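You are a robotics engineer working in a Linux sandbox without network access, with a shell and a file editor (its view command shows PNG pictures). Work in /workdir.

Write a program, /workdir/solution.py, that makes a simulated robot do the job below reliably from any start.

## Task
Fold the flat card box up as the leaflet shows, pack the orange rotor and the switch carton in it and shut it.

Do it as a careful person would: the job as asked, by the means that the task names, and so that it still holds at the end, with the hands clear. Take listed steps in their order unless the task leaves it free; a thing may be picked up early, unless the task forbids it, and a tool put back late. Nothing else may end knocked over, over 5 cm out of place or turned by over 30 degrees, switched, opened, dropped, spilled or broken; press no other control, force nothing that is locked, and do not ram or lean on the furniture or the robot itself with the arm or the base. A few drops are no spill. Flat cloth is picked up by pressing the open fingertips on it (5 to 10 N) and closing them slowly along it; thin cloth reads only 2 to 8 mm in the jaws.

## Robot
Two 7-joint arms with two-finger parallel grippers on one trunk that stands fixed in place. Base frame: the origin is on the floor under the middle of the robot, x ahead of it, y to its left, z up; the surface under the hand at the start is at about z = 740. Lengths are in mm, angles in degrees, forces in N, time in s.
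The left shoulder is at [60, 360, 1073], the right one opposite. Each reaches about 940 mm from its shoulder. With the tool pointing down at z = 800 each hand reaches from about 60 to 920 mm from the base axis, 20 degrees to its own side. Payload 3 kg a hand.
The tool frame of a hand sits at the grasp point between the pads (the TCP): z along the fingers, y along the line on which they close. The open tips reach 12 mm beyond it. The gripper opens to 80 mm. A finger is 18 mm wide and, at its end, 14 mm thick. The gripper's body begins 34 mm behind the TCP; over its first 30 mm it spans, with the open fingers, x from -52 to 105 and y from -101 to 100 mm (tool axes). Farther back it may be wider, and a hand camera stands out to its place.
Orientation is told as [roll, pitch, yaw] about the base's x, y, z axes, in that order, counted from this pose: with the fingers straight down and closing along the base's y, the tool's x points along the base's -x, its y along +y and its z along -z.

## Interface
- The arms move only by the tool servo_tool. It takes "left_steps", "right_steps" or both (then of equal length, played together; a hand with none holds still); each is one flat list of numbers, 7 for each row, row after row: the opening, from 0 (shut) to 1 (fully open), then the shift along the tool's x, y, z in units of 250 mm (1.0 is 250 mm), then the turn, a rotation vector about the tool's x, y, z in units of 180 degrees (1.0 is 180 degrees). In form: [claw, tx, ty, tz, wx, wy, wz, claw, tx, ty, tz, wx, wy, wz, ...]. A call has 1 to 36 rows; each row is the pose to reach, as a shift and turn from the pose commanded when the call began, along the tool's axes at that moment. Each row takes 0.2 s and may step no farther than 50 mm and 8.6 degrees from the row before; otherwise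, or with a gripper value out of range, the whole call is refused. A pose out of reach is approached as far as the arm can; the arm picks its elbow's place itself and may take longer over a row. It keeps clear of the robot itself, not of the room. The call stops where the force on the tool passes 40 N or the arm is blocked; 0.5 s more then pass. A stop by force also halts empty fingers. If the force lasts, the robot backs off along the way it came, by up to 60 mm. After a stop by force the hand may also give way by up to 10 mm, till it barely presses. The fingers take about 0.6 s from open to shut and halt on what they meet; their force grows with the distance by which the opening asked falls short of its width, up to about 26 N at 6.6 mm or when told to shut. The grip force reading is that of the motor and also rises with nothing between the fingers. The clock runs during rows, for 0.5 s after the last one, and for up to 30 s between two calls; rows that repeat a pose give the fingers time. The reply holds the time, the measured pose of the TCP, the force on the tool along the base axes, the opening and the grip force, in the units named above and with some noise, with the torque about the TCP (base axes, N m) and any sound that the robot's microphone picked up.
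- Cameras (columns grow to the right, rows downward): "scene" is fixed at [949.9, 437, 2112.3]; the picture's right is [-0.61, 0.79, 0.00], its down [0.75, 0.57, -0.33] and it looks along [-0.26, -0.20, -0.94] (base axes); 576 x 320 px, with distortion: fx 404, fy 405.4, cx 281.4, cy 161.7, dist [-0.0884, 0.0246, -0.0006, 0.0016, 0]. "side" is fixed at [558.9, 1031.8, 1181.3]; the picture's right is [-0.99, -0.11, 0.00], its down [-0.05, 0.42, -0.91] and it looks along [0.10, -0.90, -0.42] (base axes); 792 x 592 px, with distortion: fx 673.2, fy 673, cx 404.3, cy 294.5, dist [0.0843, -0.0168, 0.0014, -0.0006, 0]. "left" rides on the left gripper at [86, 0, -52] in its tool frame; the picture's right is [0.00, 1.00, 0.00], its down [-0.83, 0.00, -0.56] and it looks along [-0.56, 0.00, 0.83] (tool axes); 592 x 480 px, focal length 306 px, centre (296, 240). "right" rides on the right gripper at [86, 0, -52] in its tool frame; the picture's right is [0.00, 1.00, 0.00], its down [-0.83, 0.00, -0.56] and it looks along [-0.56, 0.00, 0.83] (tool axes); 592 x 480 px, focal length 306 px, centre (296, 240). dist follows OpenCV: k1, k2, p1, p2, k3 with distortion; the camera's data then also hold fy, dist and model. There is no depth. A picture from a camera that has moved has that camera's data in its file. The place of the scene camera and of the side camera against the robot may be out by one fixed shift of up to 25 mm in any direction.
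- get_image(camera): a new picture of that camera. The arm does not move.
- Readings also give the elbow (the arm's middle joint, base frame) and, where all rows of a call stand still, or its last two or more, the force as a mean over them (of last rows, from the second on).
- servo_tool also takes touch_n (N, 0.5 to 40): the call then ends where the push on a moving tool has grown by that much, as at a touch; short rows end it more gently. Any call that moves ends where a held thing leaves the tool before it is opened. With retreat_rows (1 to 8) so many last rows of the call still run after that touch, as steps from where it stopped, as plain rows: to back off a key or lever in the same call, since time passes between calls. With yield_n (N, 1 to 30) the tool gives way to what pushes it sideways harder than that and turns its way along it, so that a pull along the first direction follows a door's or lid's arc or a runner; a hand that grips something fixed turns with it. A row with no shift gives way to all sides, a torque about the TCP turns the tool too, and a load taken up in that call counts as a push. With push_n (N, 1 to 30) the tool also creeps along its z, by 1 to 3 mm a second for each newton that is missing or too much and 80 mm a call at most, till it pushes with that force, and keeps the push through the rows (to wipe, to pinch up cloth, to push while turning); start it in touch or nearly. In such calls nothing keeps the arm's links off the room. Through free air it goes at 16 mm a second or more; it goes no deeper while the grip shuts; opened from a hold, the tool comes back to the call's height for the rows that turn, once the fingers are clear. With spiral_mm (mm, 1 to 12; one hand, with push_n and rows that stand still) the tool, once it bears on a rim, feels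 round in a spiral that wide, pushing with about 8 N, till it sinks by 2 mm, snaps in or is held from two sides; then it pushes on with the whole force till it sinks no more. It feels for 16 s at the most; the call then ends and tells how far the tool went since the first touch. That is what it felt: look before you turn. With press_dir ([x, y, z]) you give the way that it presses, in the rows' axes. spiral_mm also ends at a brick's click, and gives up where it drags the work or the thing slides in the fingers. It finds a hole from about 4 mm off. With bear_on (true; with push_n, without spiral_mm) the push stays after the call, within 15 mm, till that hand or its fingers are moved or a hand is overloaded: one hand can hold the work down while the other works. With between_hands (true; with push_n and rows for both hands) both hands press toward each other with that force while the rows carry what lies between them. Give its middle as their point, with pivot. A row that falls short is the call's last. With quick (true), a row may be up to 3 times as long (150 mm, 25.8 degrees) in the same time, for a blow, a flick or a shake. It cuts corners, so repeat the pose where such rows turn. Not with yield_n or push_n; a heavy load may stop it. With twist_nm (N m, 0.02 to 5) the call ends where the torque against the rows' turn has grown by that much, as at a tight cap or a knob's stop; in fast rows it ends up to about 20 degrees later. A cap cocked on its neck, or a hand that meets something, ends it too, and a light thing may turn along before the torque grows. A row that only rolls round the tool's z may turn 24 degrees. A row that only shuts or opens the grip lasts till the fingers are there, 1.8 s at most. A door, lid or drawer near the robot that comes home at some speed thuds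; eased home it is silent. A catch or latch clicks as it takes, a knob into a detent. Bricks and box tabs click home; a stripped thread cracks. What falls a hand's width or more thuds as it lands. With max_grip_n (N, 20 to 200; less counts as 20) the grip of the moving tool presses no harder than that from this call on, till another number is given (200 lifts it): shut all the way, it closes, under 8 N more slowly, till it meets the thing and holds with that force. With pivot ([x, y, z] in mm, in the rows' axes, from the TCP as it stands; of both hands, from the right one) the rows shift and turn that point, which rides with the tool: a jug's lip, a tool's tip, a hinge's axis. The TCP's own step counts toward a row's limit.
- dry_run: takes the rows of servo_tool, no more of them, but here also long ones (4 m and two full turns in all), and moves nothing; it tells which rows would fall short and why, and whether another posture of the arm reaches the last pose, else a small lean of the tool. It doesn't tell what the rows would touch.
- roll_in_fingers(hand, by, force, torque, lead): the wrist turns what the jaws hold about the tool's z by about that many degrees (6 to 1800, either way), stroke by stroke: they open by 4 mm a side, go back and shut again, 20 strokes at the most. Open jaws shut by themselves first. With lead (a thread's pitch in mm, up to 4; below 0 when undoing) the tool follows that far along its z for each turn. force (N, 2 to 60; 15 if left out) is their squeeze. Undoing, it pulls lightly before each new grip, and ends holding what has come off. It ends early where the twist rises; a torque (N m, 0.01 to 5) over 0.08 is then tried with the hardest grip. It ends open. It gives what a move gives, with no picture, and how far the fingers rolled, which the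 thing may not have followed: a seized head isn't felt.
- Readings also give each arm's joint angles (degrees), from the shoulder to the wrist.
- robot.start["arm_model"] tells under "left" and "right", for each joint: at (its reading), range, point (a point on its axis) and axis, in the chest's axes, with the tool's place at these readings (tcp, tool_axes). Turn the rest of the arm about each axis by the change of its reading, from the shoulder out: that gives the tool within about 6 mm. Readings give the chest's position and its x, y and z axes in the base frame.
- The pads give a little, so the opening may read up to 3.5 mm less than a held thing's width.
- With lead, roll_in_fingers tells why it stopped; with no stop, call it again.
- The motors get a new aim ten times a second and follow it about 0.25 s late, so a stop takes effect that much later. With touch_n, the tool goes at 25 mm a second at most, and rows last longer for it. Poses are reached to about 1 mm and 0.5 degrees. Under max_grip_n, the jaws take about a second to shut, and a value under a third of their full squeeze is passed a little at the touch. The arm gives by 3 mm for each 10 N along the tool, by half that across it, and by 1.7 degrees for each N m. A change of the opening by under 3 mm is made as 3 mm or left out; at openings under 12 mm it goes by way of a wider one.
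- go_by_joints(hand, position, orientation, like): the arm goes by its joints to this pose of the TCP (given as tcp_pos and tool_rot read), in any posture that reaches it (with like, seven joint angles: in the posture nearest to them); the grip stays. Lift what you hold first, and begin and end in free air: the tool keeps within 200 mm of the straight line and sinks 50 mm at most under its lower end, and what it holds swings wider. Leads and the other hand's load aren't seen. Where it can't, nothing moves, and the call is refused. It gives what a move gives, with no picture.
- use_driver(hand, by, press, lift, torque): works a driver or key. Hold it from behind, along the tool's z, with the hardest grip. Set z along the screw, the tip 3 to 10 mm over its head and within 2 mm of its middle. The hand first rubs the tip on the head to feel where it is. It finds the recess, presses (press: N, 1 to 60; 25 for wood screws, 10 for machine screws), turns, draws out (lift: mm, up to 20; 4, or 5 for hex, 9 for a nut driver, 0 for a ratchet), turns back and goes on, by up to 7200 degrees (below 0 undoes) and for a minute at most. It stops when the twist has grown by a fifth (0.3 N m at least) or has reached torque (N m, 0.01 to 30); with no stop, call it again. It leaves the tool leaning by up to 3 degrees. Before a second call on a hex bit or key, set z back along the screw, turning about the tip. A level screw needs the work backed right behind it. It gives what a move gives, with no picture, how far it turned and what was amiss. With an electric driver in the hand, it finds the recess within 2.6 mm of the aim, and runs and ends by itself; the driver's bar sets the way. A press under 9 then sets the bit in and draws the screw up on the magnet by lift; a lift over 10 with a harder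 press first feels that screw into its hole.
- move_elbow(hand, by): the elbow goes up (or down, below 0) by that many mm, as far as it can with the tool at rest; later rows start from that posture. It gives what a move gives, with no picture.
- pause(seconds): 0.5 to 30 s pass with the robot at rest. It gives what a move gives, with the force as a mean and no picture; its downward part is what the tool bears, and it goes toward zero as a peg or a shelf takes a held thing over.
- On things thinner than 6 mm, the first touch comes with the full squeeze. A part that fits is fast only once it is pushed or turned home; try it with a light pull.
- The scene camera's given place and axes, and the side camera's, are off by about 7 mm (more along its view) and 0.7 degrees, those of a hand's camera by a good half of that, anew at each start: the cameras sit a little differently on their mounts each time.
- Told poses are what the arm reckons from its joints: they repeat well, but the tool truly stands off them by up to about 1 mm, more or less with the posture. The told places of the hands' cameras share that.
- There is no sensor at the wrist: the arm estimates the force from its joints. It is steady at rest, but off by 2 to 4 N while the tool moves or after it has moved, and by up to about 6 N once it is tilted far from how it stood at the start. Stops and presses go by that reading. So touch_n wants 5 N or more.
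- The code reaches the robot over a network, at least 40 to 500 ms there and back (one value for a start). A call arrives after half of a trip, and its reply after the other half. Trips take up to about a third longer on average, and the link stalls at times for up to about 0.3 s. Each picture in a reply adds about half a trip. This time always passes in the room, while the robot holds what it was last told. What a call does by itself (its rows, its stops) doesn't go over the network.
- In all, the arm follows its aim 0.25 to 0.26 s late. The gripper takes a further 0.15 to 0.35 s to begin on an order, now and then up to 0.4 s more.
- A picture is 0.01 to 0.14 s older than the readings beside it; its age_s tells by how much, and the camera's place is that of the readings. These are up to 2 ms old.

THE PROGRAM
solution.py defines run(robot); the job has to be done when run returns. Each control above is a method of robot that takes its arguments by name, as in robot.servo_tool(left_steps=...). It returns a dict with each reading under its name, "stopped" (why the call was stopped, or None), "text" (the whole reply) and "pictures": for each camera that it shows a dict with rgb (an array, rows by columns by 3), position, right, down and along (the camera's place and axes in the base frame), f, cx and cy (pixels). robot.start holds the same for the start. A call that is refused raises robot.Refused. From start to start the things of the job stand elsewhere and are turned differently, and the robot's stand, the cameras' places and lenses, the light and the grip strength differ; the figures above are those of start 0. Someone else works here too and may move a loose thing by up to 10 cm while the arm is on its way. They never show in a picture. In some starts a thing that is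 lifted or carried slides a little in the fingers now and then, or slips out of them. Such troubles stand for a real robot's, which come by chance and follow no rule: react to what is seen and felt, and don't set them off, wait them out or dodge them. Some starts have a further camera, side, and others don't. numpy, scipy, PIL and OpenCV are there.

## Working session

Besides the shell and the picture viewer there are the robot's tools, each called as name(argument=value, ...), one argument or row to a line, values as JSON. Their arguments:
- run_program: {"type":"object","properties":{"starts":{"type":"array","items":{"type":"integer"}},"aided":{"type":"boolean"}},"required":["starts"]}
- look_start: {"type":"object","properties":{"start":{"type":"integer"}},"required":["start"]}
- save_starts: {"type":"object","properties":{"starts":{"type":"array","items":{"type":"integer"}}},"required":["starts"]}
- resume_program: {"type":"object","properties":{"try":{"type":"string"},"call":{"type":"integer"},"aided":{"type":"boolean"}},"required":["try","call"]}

Start 0 reads:
clock: 0.0
left_tcp_pos: [533.9, 257.8, 1020.2]
left_tool_rot: [0.0, 0.0, 0.0]
left_wrist_force: [0.0, 0.0, 0.0]
left_wrist_torque: [0.0, 0.0, 0.0]
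left_gripper_width: 79.9
left_finger_force: 0.0
left_joint angles: [6.3, -7.2, 5.8, 134.9, 0.9, 52.3, 11.5]
left_elbow: [100.9, 347.1, 1397.1]
right_tcp_pos: [658.4, -164.2, 1016.9]
right_tool_rot: [0.0, 0.0, 0.0]
right_wrist_force: [0.0, 0.0, 0.0]
right_wrist_torque: [0.0, 0.0, 0.0]
right_gripper_width: 79.9
right_finger_force: 0.1
right_joint angles: [13.3, 16.8, 5.3, 104.4, -1.8, 58.9, 19.3]
right_elbow: [224.1, -314.1, 1352.0]
chest position: [-0.0, 0.1, 1073.1]
chest axes: [[1.0, 0.0, 0.0], [0.0, 1.0, 0.0], [0.0, 0.0, 1.0]]
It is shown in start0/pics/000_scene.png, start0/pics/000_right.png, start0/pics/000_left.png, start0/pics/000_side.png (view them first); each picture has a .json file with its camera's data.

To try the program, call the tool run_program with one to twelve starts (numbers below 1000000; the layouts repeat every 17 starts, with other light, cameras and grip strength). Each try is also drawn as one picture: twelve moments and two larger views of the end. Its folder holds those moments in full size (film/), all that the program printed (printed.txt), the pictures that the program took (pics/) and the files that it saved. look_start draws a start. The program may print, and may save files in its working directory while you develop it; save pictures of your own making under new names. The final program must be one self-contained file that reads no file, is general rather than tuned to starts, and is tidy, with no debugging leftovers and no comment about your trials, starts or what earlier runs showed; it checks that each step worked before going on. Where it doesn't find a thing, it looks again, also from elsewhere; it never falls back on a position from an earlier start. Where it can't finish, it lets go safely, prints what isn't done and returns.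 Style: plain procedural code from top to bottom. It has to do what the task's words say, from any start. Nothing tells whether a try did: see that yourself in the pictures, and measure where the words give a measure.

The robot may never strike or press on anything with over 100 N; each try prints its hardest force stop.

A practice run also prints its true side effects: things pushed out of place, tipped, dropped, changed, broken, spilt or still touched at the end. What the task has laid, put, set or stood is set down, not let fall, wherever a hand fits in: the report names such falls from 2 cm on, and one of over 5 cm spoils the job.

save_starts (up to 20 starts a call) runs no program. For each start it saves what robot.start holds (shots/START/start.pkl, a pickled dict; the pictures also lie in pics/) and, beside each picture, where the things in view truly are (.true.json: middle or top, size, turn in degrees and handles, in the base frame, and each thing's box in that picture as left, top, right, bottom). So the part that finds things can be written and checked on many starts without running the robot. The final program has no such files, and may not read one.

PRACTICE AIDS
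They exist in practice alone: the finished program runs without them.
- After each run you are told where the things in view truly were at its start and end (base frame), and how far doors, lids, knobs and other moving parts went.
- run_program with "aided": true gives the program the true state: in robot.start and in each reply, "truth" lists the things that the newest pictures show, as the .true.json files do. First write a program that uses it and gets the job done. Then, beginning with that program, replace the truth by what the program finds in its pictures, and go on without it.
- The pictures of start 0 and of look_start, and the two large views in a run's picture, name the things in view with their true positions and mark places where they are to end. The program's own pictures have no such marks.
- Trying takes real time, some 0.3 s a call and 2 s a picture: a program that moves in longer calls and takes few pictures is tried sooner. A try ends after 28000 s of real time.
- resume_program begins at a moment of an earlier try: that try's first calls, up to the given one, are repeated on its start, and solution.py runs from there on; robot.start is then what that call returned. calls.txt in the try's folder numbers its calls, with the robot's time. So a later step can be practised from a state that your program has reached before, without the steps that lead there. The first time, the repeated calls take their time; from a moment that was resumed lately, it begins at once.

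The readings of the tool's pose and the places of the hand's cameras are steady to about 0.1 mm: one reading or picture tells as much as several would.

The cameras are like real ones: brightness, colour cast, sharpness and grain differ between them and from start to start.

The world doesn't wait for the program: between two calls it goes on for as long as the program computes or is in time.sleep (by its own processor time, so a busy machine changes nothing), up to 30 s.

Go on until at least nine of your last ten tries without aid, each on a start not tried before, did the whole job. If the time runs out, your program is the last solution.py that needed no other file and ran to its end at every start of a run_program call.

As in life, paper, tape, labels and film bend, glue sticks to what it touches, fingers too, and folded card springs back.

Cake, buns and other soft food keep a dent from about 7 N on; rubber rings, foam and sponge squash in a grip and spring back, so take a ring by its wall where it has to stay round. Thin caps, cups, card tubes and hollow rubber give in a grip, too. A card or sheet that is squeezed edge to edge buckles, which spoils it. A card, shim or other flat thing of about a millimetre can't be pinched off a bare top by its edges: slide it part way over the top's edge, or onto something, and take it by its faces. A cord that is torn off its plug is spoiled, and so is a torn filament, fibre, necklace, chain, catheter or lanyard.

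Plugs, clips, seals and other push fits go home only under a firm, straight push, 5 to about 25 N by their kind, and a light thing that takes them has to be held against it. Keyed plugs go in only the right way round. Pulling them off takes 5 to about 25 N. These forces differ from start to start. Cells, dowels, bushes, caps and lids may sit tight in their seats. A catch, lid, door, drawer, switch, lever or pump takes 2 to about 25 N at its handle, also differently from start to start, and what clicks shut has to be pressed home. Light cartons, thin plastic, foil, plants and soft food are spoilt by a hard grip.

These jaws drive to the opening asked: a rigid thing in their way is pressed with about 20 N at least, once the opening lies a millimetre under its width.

```bash
cd /workdir; ls -laR . | head -50; cat start0/pics/*.json; nproc; free -g; python3 -c "import cv2, scipy, numpy; print(cv2.__version__, scipy.__version__, numpy.__version__)"
```

```text
.:
total 16
drwxr-xr-x  4 agent agent 4096 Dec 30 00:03 .
drwxr-xr-x 22 root  root  4096 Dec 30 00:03 ..
drwxr-xr-x  2 agent agent 4096 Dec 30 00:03 pics
drwxr-xr-x  3 agent agent 4096 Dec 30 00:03 start0

./pics:
total 8
drwxr-xr-x 2 agent agent 4096 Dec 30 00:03 .
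drwxr-xr-x 4 agent agent 4096 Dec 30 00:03 ..

./start0:
total 12
drwxr-xr-x 3 agent agent 4096 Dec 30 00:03 .
drwxr-xr-x 4 agent agent 4096 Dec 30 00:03 ..
drwxr-xr-x 2 agent agent 4096 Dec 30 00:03 pics

./start0/pics:
total 1772
drwxr-xr-x 2 agent agent   4096 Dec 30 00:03 .
drwxr-xr-x 3 agent agent   4096 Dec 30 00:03 ..
-rw-r--r-- 1 agent agent    194 Jan  1  1970 000_left.json
-rw-r--r-- 1 agent agent 408800 Jan  1  1970 000_left.png
-rw-r--r-- 1 agent agent    194 Jan  1  1970 000_right.json
-rw-r--r-- 1 agent agent 362431 Jan  1  1970 000_right.png
-rw-r--r-- 1 agent agent    272 Jan  1  1970 000_scene.json
-rw-r--r-- 1 agent agent 306356 Jan  1  1970 000_scene.png
-rw-r--r-- 1 agent agent    276 Jan  1  1970 000_side.json
-rw-r--r-- 1 agent agent 708125 Jan  1  1970 000_side.png
{"position": [447.7, 258.4, 1071.0], "right": [0.0003, 1.0, -0.0007], "down": [0.8268, 0.0002, 0.5624], "along": [0.5624, -0.0008, -0.8268], "f": 306.0, "cx": 296.0, "cy": 240.0, "age_s": 0.024}{"position": [572.1, -165.2, 1069.5], "right": [0.0009, 1.0, -0.0001], "down": [0.827, -0.0008, 0.5623], "along": [0.5623, -0.0006, -0.827], "f": 306.0, "cx": 296.0, "cy": 240.0, "age_s": 0.036}{"position": [949.9, 437.0, 2112.3], "right": [-0.6083, 0.7937, 0.0], "down": [0.7496, 0.5745, -0.3287], "along": [-0.2609, -0.2, -0.9444], "f": 404.0, "cx": 281.4, "cy": 161.7, "fy": 405.4, "dist": [-0.0884, 0.0246, -0.0006, 0.0016, 0], "model": "radial", "age_s": 0.058}{"position": [558.9, 1031.8, 1181.3], "right": [-0.9936, -0.1129, 0.0], "down": [-0.0476, 0.4193, -0.9066], "along": [0.1023, -0.9008, -0.422], "f": 673.2, "cx": 404.3, "cy": 294.5, "fy": 673.0, "dist": [0.0843, -0.0168, 0.0014, -0.0006, 0], "model": "radial", "age_s": 0.103}2
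               total        used        free      shared  buff/cache   available
Mem:               3           0           3           0           0           3
Swap:              0           0           0
4.12.0 1.16.1 2.3.5
```

View /workdir/start0/pics/000_scene.png

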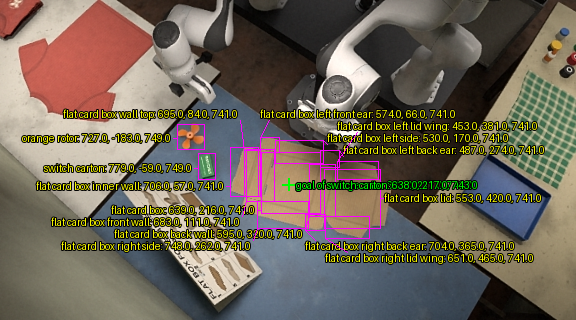

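View /workdir/start0/pics/000_side.png

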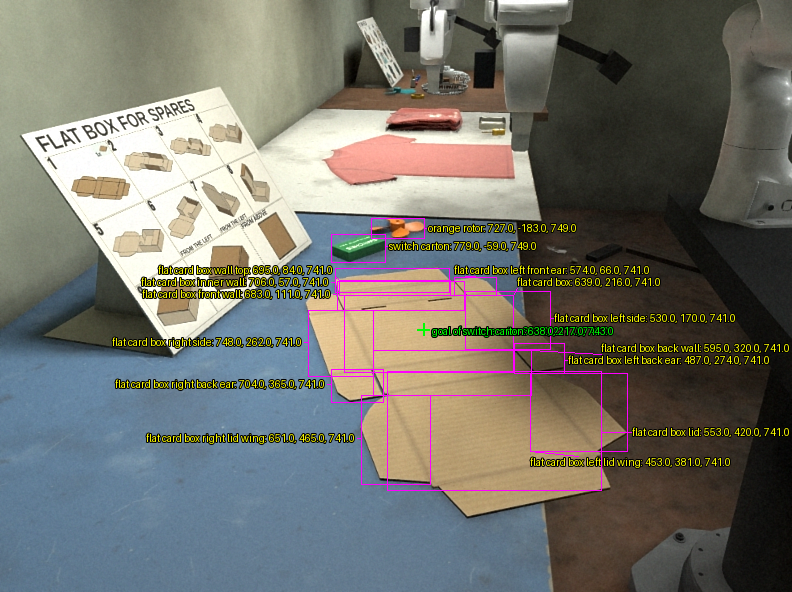

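View /workdir/start0/pics/000_left.png

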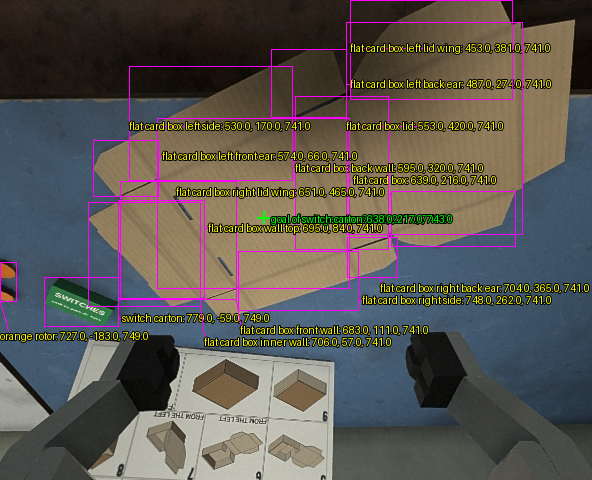

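View /workdir/start0/pics/000_right.png

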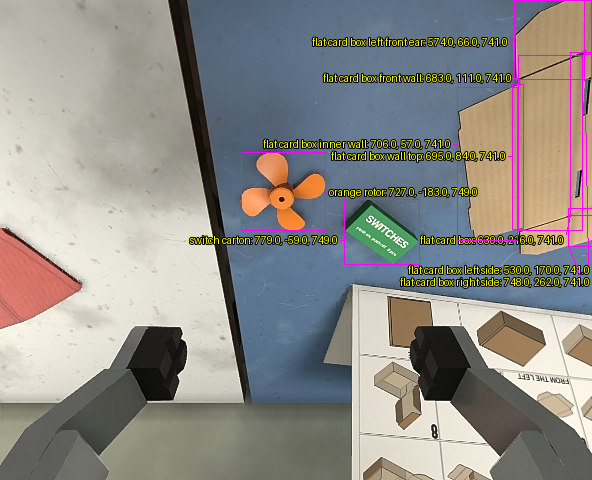

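save_starts(
  starts=[0,1,2,3,4,5,6,7,8,9,10,11,12,13,14,15,16],
)

```text
shots/0: start.pkl, pics/000_scene.true.json, pics/000_right.true.json, pics/000_left.true.json, pics/000_side.true.json
shots/1: start.pkl, pics/000_scene.true.json, pics/000_right.true.json, pics/000_left.true.json, pics/000_side.true.json
shots/2: start.pkl, pics/000_scene.true.json, pics/000_right.true.json, pics/000_left.true.json, pics/000_side.true.json
shots/3: start.pkl, pics/000_scene.true.json, pics/000_right.true.json, pics/000_left.true.json, pics/000_side.true.json
shots/4: start.pkl, pics/000_scene.true.json, pics/000_right.true.json, pics/000_left.true.json, pics/000_side.true.json
shots/5: start.pkl, pics/000_scene.true.json, pics/000_right.true.json, pics/000_left.true.json, pics/000_side.true.json
shots/6: start.pkl, pics/000_scene.true.json, pics/000_right.true.json, pics/000_left.true.json, pics/000_side.true.json
shots/7: start.pkl, pics/000_scene.true.json, pics/000_right.true.json, pics/000_left.true.json, pics/000_side.true.json
shots/8: start.pkl, pics/000_scene.true.json, pics/000_right.true.json, pics/000_left.true.json, pics/000_side.true.json
shots/9: start.pkl, pics/000_scene.true.json, pics/000_right.true.json, pics/000_left.true.json, pics/000_side.true.json
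shots/10: start.pkl, pics/000_scene.true.json, pics/000_right.true.json, pics/000_left.true.json, pics/000_side.true.json
shots/11: start.pkl, pics/000_scene.true.json, pics/000_right.true.json, pics/000_left.true.json, pics/000_side.true.json
shots/12: start.pkl, pics/000_scene.true.json, pics/000_right.true.json, pics/000_left.true.json, pics/000_side.true.json
shots/13: start.pkl, pics/000_scene.true.json, pics/000_right.true.json, pics/000_left.true.json, pics/000_side.true.json
shots/14: start.pkl, pics/000_scene.true.json, pics/000_right.true.json, pics/000_left.true.json, pics/000_side.true.json
shots/15: start.pkl, pics/000_scene.true.json, pics/000_right.true.json, pics/000_left.true.json, pics/000_side.true.json
shots/16: start.pkl, pics/000_scene.true.json, pics/000_right.true.json, pics/000_left.true.json, pics/000_side.true.json
```

```bash
cd /workdir; ls -R shots/0 shots/1; python3 -m json.tool shots/0/pics/000_scene.true.json | python3 -c "
import sys,json
d=json.load(sys.stdin)
print(type(d))
if isinstance(d,dict):
  for k,v in d.items():
    if isinstance(v,list):
      for x in v: print(k,x)
    else: print(k,v)
else:
  for x in d: print(x)
"
python3 -c "
import pickle
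d=pickle.load(open('shots/0/start.pkl','rb'))
for k,v in d.items():
  if k!='pictures': print(k,v)
for k,v in d['pictures'].items(): print(k,{a:b for a,b in v.items() if a!='rgb'})
"
```

```text
shots/0:
pics
start.pkl

shots/0/pics:
000_left.json
000_left.png
000_left.true.json
000_right.json
000_right.png
000_right.true.json
000_scene.json
000_scene.png
000_scene.true.json
000_side.json
000_side.png
000_side.true.json

shots/1:
pics
start.pkl

shots/1/pics:
000_left.json
000_left.png
000_left.true.json
000_right.json
000_right.png
000_right.true.json
000_scene.json
000_scene.png
000_scene.true.json
000_side.json
000_side.png
000_side.true.json
<class 'dict'>
time_s 0.0
things {'name': 'flat card box', 'centre': [639.0, 216.0, 741.0], 'size': [183.0, 173.0, 3.0], 'yaw': 23.0, 'tilt': 0, 'foot_top_z': [740.0, 743.0], 'box': [261, 152, 320, 213]}
things {'name': 'orange rotor', 'centre': [727.0, -183.0, 749.0], 'size': [101.0, 101.0, 19.0], 'yaw': 5.0, 'tilt': 0, 'foot_top_z': [740.0, 759.0], 'box': [177, 124, 204, 149]}
things {'name': 'flat card box inside', 'top': [638.0, 217.0, 743.0], 'size': [156.0, 136.0], 'yaw': 23.0}
things {'name': 'switch carton', 'centre': [779.0, -59.0, 749.0], 'size': [85.0, 45.0, 18.0], 'yaw': 52.0, 'tilt': 0, 'foot_top_z': [740.0, 758.0], 'box': [198, 153, 215, 179]}
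things {'name': 'flat card box left back ear', 'centre': [487.0, 274.0, 741.0], 'handles': [[488.0, 299.0, 741.0]], 'moves': 'turns', 'axis': [0.92, 0.39, 0.0], 'pivot': [497.0, 246.0, 741.0], 'now': 0.0, 'shut_open': [90.0, 0.0], 'box': [320, 150, 339, 167]}
things {'name': 'flat card box back wall', 'centre': [595.0, 320.0, 741.0], 'moves': 'turns', 'axis': [0.92, 0.39, 0.0], 'pivot': [605.0, 296.0, 741.0], 'now': -0.0, 'shut_open': [90.0, 0.0], 'box': [309, 164, 335, 216]}
things {'name': 'flat card box left side', 'centre': [530.0, 170.0, 741.0], 'moves': 'turns', 'axis': [-0.39, 0.92, 0.0], 'pivot': [555.0, 180.0, 741.0], 'now': 0.0, 'shut_open': [90.0, 0.0], 'box': [275, 140, 323, 163]}
things {'name': 'flat card box left lid wing', 'centre': [453.0, 381.0, 741.0], 'handles': [[433.0, 386.0, 741.0]], 'moves': 'turns', 'axis': [-0.39, 0.92, 0.0], 'pivot': [473.0, 386.0, 741.0], 'now': 0.0, 'shut_open': [90.0, 0.0], 'box': [337, 161, 378, 179]}
things {'name': 'flat card box lid', 'centre': [553.0, 420.0, 741.0], 'moves': 'turns', 'axis': [0.92, 0.39, 0.0], 'pivot': [585.0, 344.0, 741.0], 'now': -0.0, 'shut_open': [90.0, 0.0], 'box': [324, 169, 380, 228]}
things {'name': 'flat card box left front ear', 'centre': [574.0, 66.0, 741.0], 'handles': [[593.0, 49.0, 741.0]], 'moves': 'turns', 'axis': [-0.92, -0.39, 0.0], 'pivot': [562.0, 93.0, 741.0], 'now': -0.0, 'shut_open': [90.0, 0.0], 'box': [260, 137, 279, 152]}
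things {'name': 'flat card box right back ear', 'centre': [704.0, 365.0, 741.0], 'handles': [[691.0, 385.0, 741.0]], 'moves': 'turns', 'axis': [0.92, 0.39, 0.0], 'pivot': [716.0, 339.0, 741.0], 'now': 0.0, 'shut_open': [90.0, 0.0], 'box': [305, 214, 325, 230]}
things {'name': 'flat card box front wall', 'centre': [683.0, 111.0, 741.0], 'moves': 'turns', 'axis': [-0.92, -0.39, 0.0], 'pivot': [673.0, 136.0, 741.0], 'now': -0.0, 'shut_open': [90.0, 0.0], 'box': [246, 149, 274, 201]}
things {'name': 'flat card box right side', 'centre': [748.0, 262.0, 741.0], 'moves': 'turns', 'axis': [0.39, -0.92, 0.0], 'pivot': [723.0, 251.0, 741.0], 'now': -0.0, 'shut_open': [90.0, 0.0], 'box': [257, 201, 308, 228]}
things {'name': 'flat card box inner wall', 'centre': [706.0, 57.0, 741.0], 'handles': [[713.0, 40.0, 741.0]], 'moves': 'turns', 'axis': [-0.92, -0.39, 0.0], 'pivot': [696.0, 81.0, 741.0], 'now': -0.0, 'shut_open': [90.0, 0.0], 'box': [230, 147, 258, 196]}
things {'name': 'flat card box wall top', 'centre': [695.0, 84.0, 741.0], 'moves': 'turns', 'axis': [-0.92, -0.39, 0.0], 'pivot': [693.0, 87.0, 741.0], 'now': -0.0, 'shut_open': [90.0, 0.0], 'box': [244, 150, 260, 196]}
things {'name': 'flat card box right lid wing', 'centre': [651.0, 465.0, 741.0], 'handles': [[661.0, 482.0, 741.0]], 'moves': 'turns', 'axis': [0.39, -0.92, 0.0], 'pivot': [633.0, 454.0, 741.0], 'now': 0.0, 'shut_open': [90.0, 0.0], 'box': [325, 216, 369, 238]}
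stopped None
text clock: 0.0
left_tcp_pos: [533.9, 257.8, 1020.2]
left_tool_rot: [0.0, 0.0, 0.0]
left_wrist_force: [0.0, 0.0, 0.0]
left_wrist_torque: [0.0, 0.0, 0.0]
left_gripper_width: 79.9
left_finger_force: 0.0
left_joint angles: [6.3, -7.2, 5.8, 134.9, 0.9, 52.3, 11.5]
left_elbow: [100.9, 347.1, 1397.1]
right_tcp_pos: [658.4, -164.2, 1016.9]
right_tool_rot: [0.0, 0.0, 0.0]
right_wrist_force: [0.0, 0.0, 0.0]
right_wrist_torque: [0.0, 0.0, 0.0]
right_gripper_width: 79.9
right_finger_force: 0.1
right_joint angles: [13.3, 16.8, 5.3, 104.4, -1.8, 58.9, 19.3]
right_elbow: [224.1, -314.1, 1352.0]
chest position: [-0.0, 0.1, 1073.1]
chest axes: [[1.0, 0.0, 0.0], [0.0, 1.0, 0.0], [0.0, 0.0, 1.0]]
clock 0.0
left_tcp_pos [533.9, 257.8, 1020.2]
left_tool_rot [0.0, 0.0, 0.0]
left_wrist_force [0.0, 0.0, 0.0]
left_wrist_torque [0.0, 0.0, 0.0]
left_gripper_width 79.9
left_finger_force 0.0
left_joint angles [6.3, -7.2, 5.8, 134.9, 0.9, 52.3, 11.5]
left_elbow [100.9, 347.1, 1397.1]
right_tcp_pos [658.4, -164.2, 1016.9]
right_tool_rot [0.0, 0.0, 0.0]
right_wrist_force [0.0, 0.0, 0.0]
right_wrist_torque [0.0, 0.0, 0.0]
right_gripper_width 79.9
right_finger_force 0.1
right_joint angles [13.3, 16.8, 5.3, 104.4, -1.8, 58.9, 19.3]
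right_elbow [224.1, -314.1, 1352.0]
chest position [-0.0, 0.1, 1073.1]
chest axes [[1.0, 0.0, 0.0], [0.0, 1.0, 0.0], [0.0, 0.0, 1.0]]
arm_model {'left': {'at': [6.28, -7.2, 5.81, 134.86, 0.92, 52.28, 11.51], 'range': [[-164.0, 164.0], [-99.0, 99.0], [-164.0, 164.0], [6.0, 174.0], [-164.0, 164.0], [-33.0, 179.0], [-209.0, 119.0]], 'point': [[60.0, 360.0, 0.0], [60.0, 360.0, 0.0], [20.7, 364.3, 313.5], [100.7, 347.1, 323.8], [447.6, 275.3, 154.2], [447.6, 275.3, 154.2], [533.9, 257.8, 47.3]], 'axis': [[0.0, 0.0, -1.0], [0.1094, 0.994, 0.0], [0.1245, -0.0137, -0.9921], [0.2087, 0.9779, 0.0127], [-0.7754, 0.1575, 0.6115], [0.1991, 0.98, 0.0], [-0.0004, 0.0001, 1.0]], 'slides': [False, False, False, False, False, False, False], 'tcp': [533.9, 257.7, -52.7], 'tool_axes': [[-1.0, -0.0005, -0.0004], [-0.0005, 1.0, -0.0001], [0.0004, -0.0001, -1.0]]}, 'right': {'at': [13.28, 16.8, 5.3, 104.4, -1.79, 58.86, 19.28], 'range': [[-164.0, 164.0], [-99.0, 99.0], [-164.0, 164.0], [6.0, 174.0], [-164.0, 164.0], [-33.0, 179.0], [-209.0, 119.0]], 'point': [[60.0, -360.0, 0.0], [60.0, -360.0, 0.0], [148.9, -339.0, 302.5], [223.7, -313.5, 278.8], [575.1, -193.4, 151.0], [575.1, -193.4, 151.0], [658.2, -164.3, 44.0]], 'axis': [[0.0, 0.0, 1.0], [-0.2297, 0.9733, 0.0], [0.2812, 0.0664, 0.9573], [-0.3148, 0.9488, 0.0267], [0.8081, 0.2826, -0.5167], [-0.3302, 0.9439, -0.0001], [0.0004, 0.0, -1.0]], 'slides': [False, False, False, False, False, False, False], 'tcp': [658.2, -164.3, -56.0], 'tool_axes': [[-1.0, 0.0, -0.0004], [0.0, 1.0, 0.0], [0.0004, 0.0, -1.0]]}}
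scene {'position': array([ 949.9,  437. , 2112.3]), 'right': array([-0.6083,  0.7937,  0.    ]), 'down': array([ 0.7496,  0.5745, -0.3287]), 'along': array([-0.2609, -0.2   , -0.9444]), 'f': 404.0, 'cx': 281.4, 'cy': 161.7, 'fy': 405.4, 'dist': array([-0.0884,  0.0246, -0.0006,  0.0016,  0.    ]), 'model': 'radial', 'age_s': 0.058}
right {'position': array([ 572.1, -165.2, 1069.5]), 'right': array([ 9.e-04,  1.e+00, -1.e-04]), 'down': array([ 8.270e-01, -8.000e-04,  5.623e-01]), 'along': array([ 5.623e-01, -6.000e-04, -8.270e-01]), 'f': 306.0, 'cx': 296.0, 'cy': 240.0, 'age_s': 0.036}
left {'position': array([ 447.7,  258.4, 1071. ]), 'right': array([ 3.e-04,  1.e+00, -7.e-04]), 'down': array([8.268e-01, 2.000e-04, 5.624e-01]), 'along': array([ 5.624e-01, -8.000e-04, -8.268e-01]), 'f': 306.0, 'cx': 296.0, 'cy': 240.0, 'age_s': 0.024}
side {'position': array([ 558.9, 1031.8, 1181.3]), 'right': array([-0.9936, -0.1129,  0.    ]), 'down': array([-0.0476,  0.4193, -0.9066]), 'along': array([ 0.1023, -0.9008, -0.422 ]), 'f': 673.2, 'cx': 404.3, 'cy': 294.5, 'fy': 673.0, 'dist': array([ 0.0843, -0.0168,  0.0014, -0.0006,  0.    ]), 'model': 'radial', 'age_s': 0.103}
```

```bash
cd /workdir; mkdir -p dev; cat > dev/summ.py <<'E'
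import json,pickle,sys
import numpy as np
for s in range(17):
    T={}
    for c in ['scene','side','left','right']:
        try: d=json.load(open(f'shots/{s}/pics/000_{c}.true.json'))
        except: continue
        for t in d['things']: T[t['name']]=t
    st=pickle.load(open(f'shots/{s}/start.pkl','rb'))
    b=T['flat card box']
    print(s,list(st['pictures']),'L',st['left_tcp_pos'],'R',st['right_tcp_pos'],st['chest position'])
    for n in T:
        if not n.startswith('flat card box ') or n.endswith('inside'):
            t=T[n];print('    ',n,t.get('centre',t.get('top')),t.get('size'),t.get('yaw'),t.get('foot_top_z'))
E
python3 dev/summ.py
python3 - <<'E'
from PIL import Image
ims=[Image.open(f'/workdir/shots/{s}/pics/000_scene.png') for s in range(17)]
print([i.size for i in ims])
W,H=576,320
for k,grp in enumerate([range(0,9),range(9,17)]):
    m=Image.new('RGB',(W*3,H*3))
    for j,s in enumerate(grp):
        m.paste(ims[s].resize((W,H)),((j%3)*W,(j//3)*H))
    m.save(f'/workdir/dev/m{k}.png')
E
```

```text
0 ['scene', 'right', 'left', 'side'] L [533.9, 257.8, 1020.2] R [658.4, -164.2, 1016.9] [-0.0, 0.1, 1073.1]
     flat card box [639.0, 216.0, 741.0] [183.0, 173.0, 3.0] 23.0 [740.0, 743.0]
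     orange rotor [727.0, -183.0, 749.0] [101.0, 101.0, 19.0] 5.0 [740.0, 759.0]
     flat card box inside [638.0, 217.0, 743.0] [156.0, 136.0] 23.0 None
     switch carton [779.0, -59.0, 749.0] [85.0, 45.0, 18.0] 52.0 [740.0, 758.0]
1 ['scene', 'right', 'left', 'side'] L [531.1, 115.8, 1081.6] R [516.8, -302.4, 1013.0] [0.1, 0.1, 1073.0]
     flat card box [599.0, 76.0, 741.0] [183.0, 173.0, 3.0] 0.0 [740.0, 743.0]
     orange rotor [602.0, -228.0, 749.0] [101.0, 101.0, 19.0] -91.0 [740.0, 759.0]
     flat card box inside [599.0, 77.0, 743.0] [156.0, 136.0] 0.0 None
     switch carton [424.0, -190.0, 749.0] [85.0, 45.0, 18.0] -151.0 [740.0, 758.0]
2 ['scene', 'right', 'left', 'side'] L [506.6, 263.5, 1040.6] R [561.0, -219.9, 1018.2] [-0.2, 0.1, 1073.1]
     flat card box [634.0, 163.0, 741.0] [183.0, 173.0, 3.0] -19.0 [740.0, 743.0]
     orange rotor [766.0, -55.0, 749.0] [101.0, 101.0, 19.0] -87.0 [740.0, 759.0]
     flat card box inside [635.0, 164.0, 743.0] [156.0, 136.0] -19.0 None
     switch carton [793.0, -183.0, 749.0] [85.0, 45.0, 18.0] 155.0 [740.0, 758.0]
3 ['scene', 'right', 'left', 'side'] L [471.0, 297.6, 1039.6] R [512.9, -165.1, 1054.6] [-0.1, -0.0, 1072.9]
     flat card box [665.0, 265.0, 741.0] [183.0, 173.0, 3.0] -4.0 [740.0, 743.0]
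     orange rotor [864.0, -49.0, 749.0] [101.0, 101.0, 19.0] -44.0 [740.0, 759.0]
     flat card box inside [665.0, 267.0, 743.0] [156.0, 136.0] -4.0 None
     switch carton [631.0, -104.0, 749.0] [85.0, 45.0, 18.0] 140.0 [740.0, 758.0]
4 ['scene', 'right', 'left', 'side'] L [583.3, 286.2, 1008.2] R [508.1, -181.0, 1076.5] [-0.1, 0.1, 1072.9]
     flat card box [605.0, 74.0, 741.0] [183.0, 173.0, 3.0] -17.0 [740.0, 743.0]
     orange rotor [829.0, -150.0, 749.0] [101.0, 101.0, 19.0] 31.0 [740.0, 759.0]
     flat card box inside [606.0, 76.0, 743.0] [156.0, 136.0] -17.0 None
     switch carton [594.0, -194.0, 749.0] [85.0, 45.0, 18.0] -22.0 [740.0, 758.0]
5 ['scene', 'right', 'left', 'side'] L [453.1, 275.3, 1037.5] R [481.3, -61.2, 1024.3] [0.0, -0.0, 1073.1]
     flat card box [746.0, 295.0, 741.0] [183.0, 173.0, 3.0] 17.0 [740.0, 743.0]
     orange rotor [747.0, -68.0, 749.0] [101.0, 101.0, 19.0] -125.0 [740.0, 759.0]
     flat card box inside [745.0, 297.0, 743.0] [156.0, 136.0] 17.0 None
     switch carton [609.0, -36.0, 749.0] [85.0, 45.0, 18.0] -30.0 [740.0, 758.0]
6 ['scene', 'right', 'left', 'side'] L [506.5, 336.0, 1066.3] R [669.1, -123.6, 1059.1] [-0.1, -0.1, 1072.9]
     flat card box [696.0, 204.0, 741.0] [183.0, 173.0, 3.0] 1.0 [740.0, 743.0]
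     orange rotor [760.0, -114.0, 749.0] [101.0, 101.0, 19.0] -116.0 [740.0, 759.0]
     flat card box inside [696.0, 206.0, 743.0] [156.0, 136.0] 1.0 None
     switch carton [602.0, -73.0, 749.0] [85.0, 45.0, 18.0] -101.0 [740.0, 758.0]
7 ['scene', 'right', 'left', 'side'] L [656.5, 173.5, 1017.9] R [540.8, -253.5, 1032.7] [-0.0, -0.0, 1073.0]
     flat card box [670.0, 100.0, 741.0] [183.0, 173.0, 3.0] 1.0 [740.0, 743.0]
     orange rotor [851.0, -262.0, 749.0] [101.0, 101.0, 19.0] 47.0 [740.0, 759.0]
     flat card box inside [670.0, 102.0, 743.0] [156.0, 136.0] 1.0 None
     switch carton [685.0, -197.0, 749.0] [85.0, 45.0, 18.0] -79.0 [740.0, 758.0]
8 ['scene', 'right', 'left', 'side'] L [592.1, 250.7, 979.3] R [616.1, -267.0, 1015.7] [0.1, 0.0, 1073.0]
     flat card box [570.0, 187.0, 741.0] [183.0, 173.0, 3.0] 2.0 [740.0, 743.0]
     orange rotor [781.0, -156.0, 749.0] [101.0, 101.0, 19.0] -28.0 [740.0, 759.0]
     flat card box inside [570.0, 189.0, 743.0] [156.0, 136.0] 2.0 None
     switch carton [544.0, -175.0, 749.0] [85.0, 45.0, 18.0] -119.0 [740.0, 758.0]
9 ['scene', 'right', 'left', 'side'] L [606.7, 112.7, 1074.4] R [507.7, -295.8, 975.1] [0.1, 0.2, 1073.0]
     flat card box [655.0, -17.0, 741.0] [183.0, 173.0, 3.0] -7.0 [740.0, 743.0]
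     orange rotor [915.0, -151.0, 749.0] [101.0, 101.0, 19.0] -81.0 [740.0, 759.0]
     flat card box inside [655.0, -15.0, 743.0] [156.0, 136.0] -7.0 None
     switch carton [570.0, -297.0, 749.0] [85.0, 45.0, 18.0] 144.0 [740.0, 758.0]
10 ['scene', 'right', 'left', 'side'] L [568.5, 207.8, 1029.0] R [613.1, -260.8, 1074.9] [-0.0, -0.0, 1072.7]
     flat card box [644.0, 115.0, 741.0] [183.0, 173.0, 3.0] 8.0 [740.0, 743.0]
     orange rotor [599.0, -127.0, 749.0] [101.0, 101.0, 19.0] -50.0 [740.0, 759.0]
     flat card box inside [644.0, 117.0, 743.0] [156.0, 136.0] 8.0 None
     switch carton [620.0, -261.0, 749.0] [85.0, 45.0, 18.0] -137.0 [740.0, 758.0]
11 ['scene', 'right', 'left', 'side'] L [493.2, 186.5, 977.7] R [475.2, -216.8, 1001.9] [-0.2, 0.1, 1072.9]
     flat card box [568.0, 65.0, 741.0] [183.0, 173.0, 3.0] -2.0 [740.0, 743.0]
     orange rotor [636.0, -211.0, 749.0] [101.0, 101.0, 19.0] -89.0 [740.0, 759.0]
     flat card box inside [568.0, 67.0, 743.0] [156.0, 136.0] -2.0 None
     switch carton [497.0, -232.0, 749.0] [85.0, 45.0, 18.0] -21.0 [740.0, 758.0]
12 ['scene', 'right', 'left', 'side'] L [472.3, 246.2, 1056.3] R [580.2, -125.3, 1057.2] [0.1, 0.1, 1072.8]
     flat card box [652.0, 215.0, 741.0] [183.0, 173.0, 3.0] 29.0 [740.0, 743.0]
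     orange rotor [752.0, -101.0, 749.0] [101.0, 101.0, 19.0] 27.0 [740.0, 759.0]
     flat card box inside [652.0, 217.0, 743.0] [156.0, 136.0] 29.0 None
     switch carton [580.0, -40.0, 749.0] [85.0, 45.0, 18.0] -43.0 [740.0, 758.0]
13 ['scene', 'right', 'left', 'side'] L [646.7, 260.9, 1064.5] R [534.8, -173.9, 992.8] [0.1, 0.0, 1072.9]
     flat card box [587.0, 126.0, 741.0] [183.0, 173.0, 3.0] 17.0 [740.0, 743.0]
     orange rotor [758.0, -135.0, 749.0] [101.0, 101.0, 19.0] 65.0 [740.0, 759.0]
     flat card box inside [587.0, 128.0, 743.0] [156.0, 136.0] 17.0 None
     switch carton [556.0, -208.0, 749.0] [85.0, 45.0, 18.0] 16.0 [740.0, 758.0]
     leaflet [914.0, 175.0, 873.0] [420.0, 193.0, 265.0] -81.0 [740.0, 1005.0]
14 ['scene', 'right', 'left', 'side'] L [618.0, 276.6, 1032.6] R [597.5, -329.0, 1033.9] [0.1, -0.2, 1073.0]
     flat card box [569.0, 142.0, 741.0] [183.0, 173.0, 3.0] 15.0 [740.0, 743.0]
     orange rotor [770.0, -194.0, 749.0] [101.0, 101.0, 19.0] -74.0 [740.0, 759.0]
     flat card box inside [569.0, 143.0, 743.0] [156.0, 136.0] 15.0 None
     switch carton [427.0, -231.0, 749.0] [85.0, 45.0, 18.0] -97.0 [740.0, 758.0]
     leaflet [859.0, 189.0, 873.0] [420.0, 193.0, 265.0] -95.0 [740.0, 1005.0]
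15 ['scene', 'right', 'left', 'side'] L [537.5, 154.8, 1044.9] R [459.8, -257.5, 1029.8] [0.1, 0.0, 1072.9]
     flat card box [539.0, 113.0, 741.0] [183.0, 173.0, 3.0] 15.0 [740.0, 743.0]
     orange rotor [677.0, -138.0, 749.0] [101.0, 101.0, 19.0] 134.0 [740.0, 759.0]
     flat card box inside [538.0, 114.0, 743.0] [156.0, 136.0] 15.0 None
     switch carton [479.0, -195.0, 749.0] [85.0, 45.0, 18.0] 67.0 [740.0, 758.0]
16 ['scene', 'right', 'left', 'side'] L [555.4, 225.3, 1042.8] R [607.3, -272.0, 1050.7] [-0.1, 0.1, 1073.0]
     flat card box [535.0, 155.0, 741.0] [183.0, 173.0, 3.0] 7.0 [740.0, 743.0]
     orange rotor [711.0, -176.0, 749.0] [101.0, 101.0, 19.0] 26.0 [740.0, 759.0]
     flat card box inside [535.0, 156.0, 743.0] [156.0, 136.0] 7.0 None
     switch carton [505.0, -109.0, 749.0] [85.0, 45.0, 18.0] -24.0 [740.0, 758.0]
[(576, 320), (576, 320), (576, 320), (576, 320), (576, 320), (576, 320), (576, 320), (576, 320), (576, 320), (576, 320), (576, 320), (576, 320), (576, 320), (576, 320), (576, 320), (576, 320), (576, 320)]
```

View /workdir/dev/m0.png

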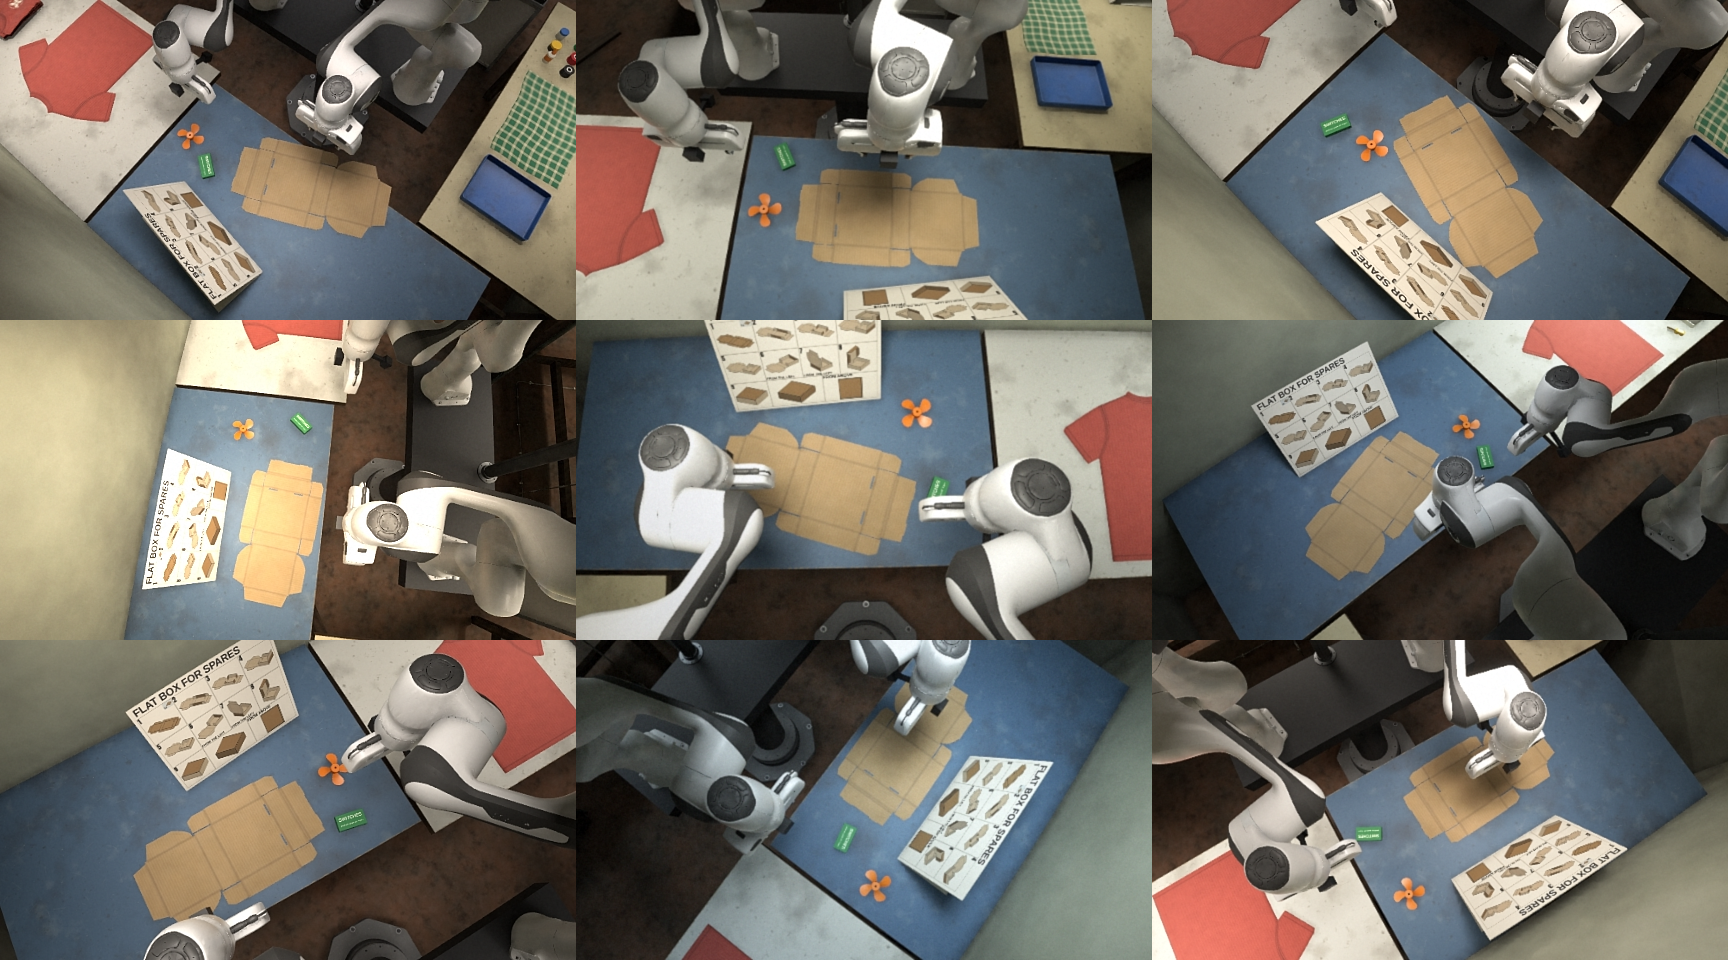

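View /workdir/dev/m1.png

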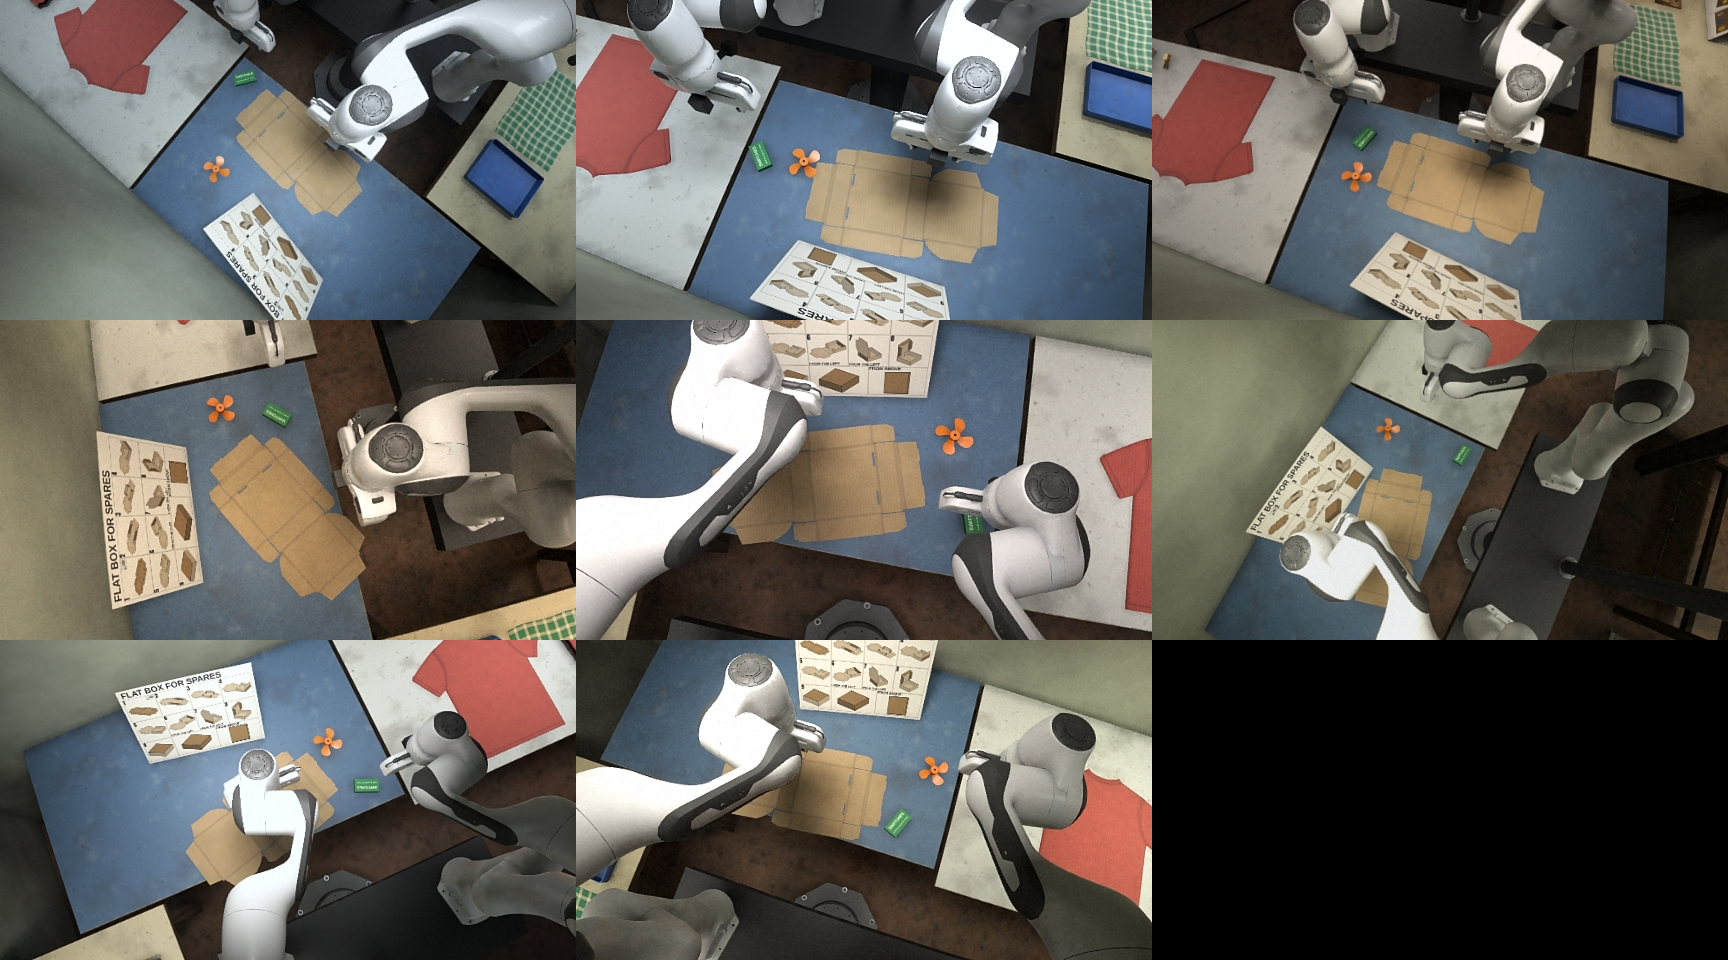

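```bash
cd /workdir; cat > dev/lib.py <<'E'
import numpy as np, cv2, json, pickle, time
from scipy.spatial.transform import Rotation as Rot
R0 = np.diag([-1.0, 1.0, -1.0])
S = {}
def rpy2R(r): return Rot.from_euler('xyz', r, degrees=True).as_matrix() @ R0
def R2rpy(R): return Rot.from_matrix(R @ R0.T).as_euler('xyz', degrees=True)
def init(robot):
    S['robot'] = robot; S['last'] = robot.start
    for h in ('left', 'right'):
        S[h] = dict(p=np.array(robot.start[h + '_tcp_pos'], float), R=rpy2R(robot.start[h + '_tool_rot']), g=min(1, robot.start[h + '_gripper_width'] / 80))
def meas(h):
    r = S['last']; return np.array(r[h + '_tcp_pos'], float), rpy2R(r[h + '_tool_rot'])
def move(h, p=None, R=None, g=None, step=40, rstep=8, **kw):
    c = S[h]
    p = c['p'] if p is None else np.array(p, float); R = c['R'] if R is None else R; g = c['g'] if g is None else g
    while True:
        d = c['R'].T @ (p - c['p']); w = Rot.from_matrix(c['R'].T @ R).as_rotvec()
        n = int(max(1, np.ceil(np.linalg.norm(d) / step), np.ceil(np.degrees(np.linalg.norm(w)) / rstep)))
        m = min(n, 36); rows = []
        for i in range(1, m + 1): rows += [g] + list(d * i / n / 250) + list(w * i / n / np.pi)
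        r = S['robot'].servo_tool(**{h + '_steps': [float(x) for x in rows]}, **kw); S['last'] = r
        c['p'] = c['p'] + c['R'] @ d * m / n; c['R'] = c['R'] @ Rot.from_rotvec(w * m / n).as_matrix(); c['g'] = g
        if r['stopped']:
            c['p'], c['R'] = meas(h); return r
        if m == n: return r
E
cat dev/lib.py > solution.py; cat >> solution.py <<'E'
def run(robot):
    init(robot)
    print(json.dumps(robot.start.get('truth'))[:6000])
    r=move('left',[700,170,1000],rpy2R([0,-25,0])); print(r['text']); print(list(r.keys()))
    r=robot.get_image(camera='left'); print(r['text'])
    r=move('left',[760,260,960],rpy2R([0,-25,0])); robot.get_image(camera='left')
    r=move('left',[760,90,960],rpy2R([0,-25,0])); robot.get_image(camera='left')
    r=move('left',[720,170,870],rpy2R([0,-25,0])); robot.get_image(camera='left')
    r=move('left',[560,200,900],rpy2R([0,25,0])); robot.get_image(camera='left')
    r=move('left',[560,400,900],rpy2R([0,25,0])); robot.get_image(camera='left')
    r=move('left',[560,100,850],rpy2R([0,25,0])); robot.get_image(camera='left')
E
```

```text
(no output)
```

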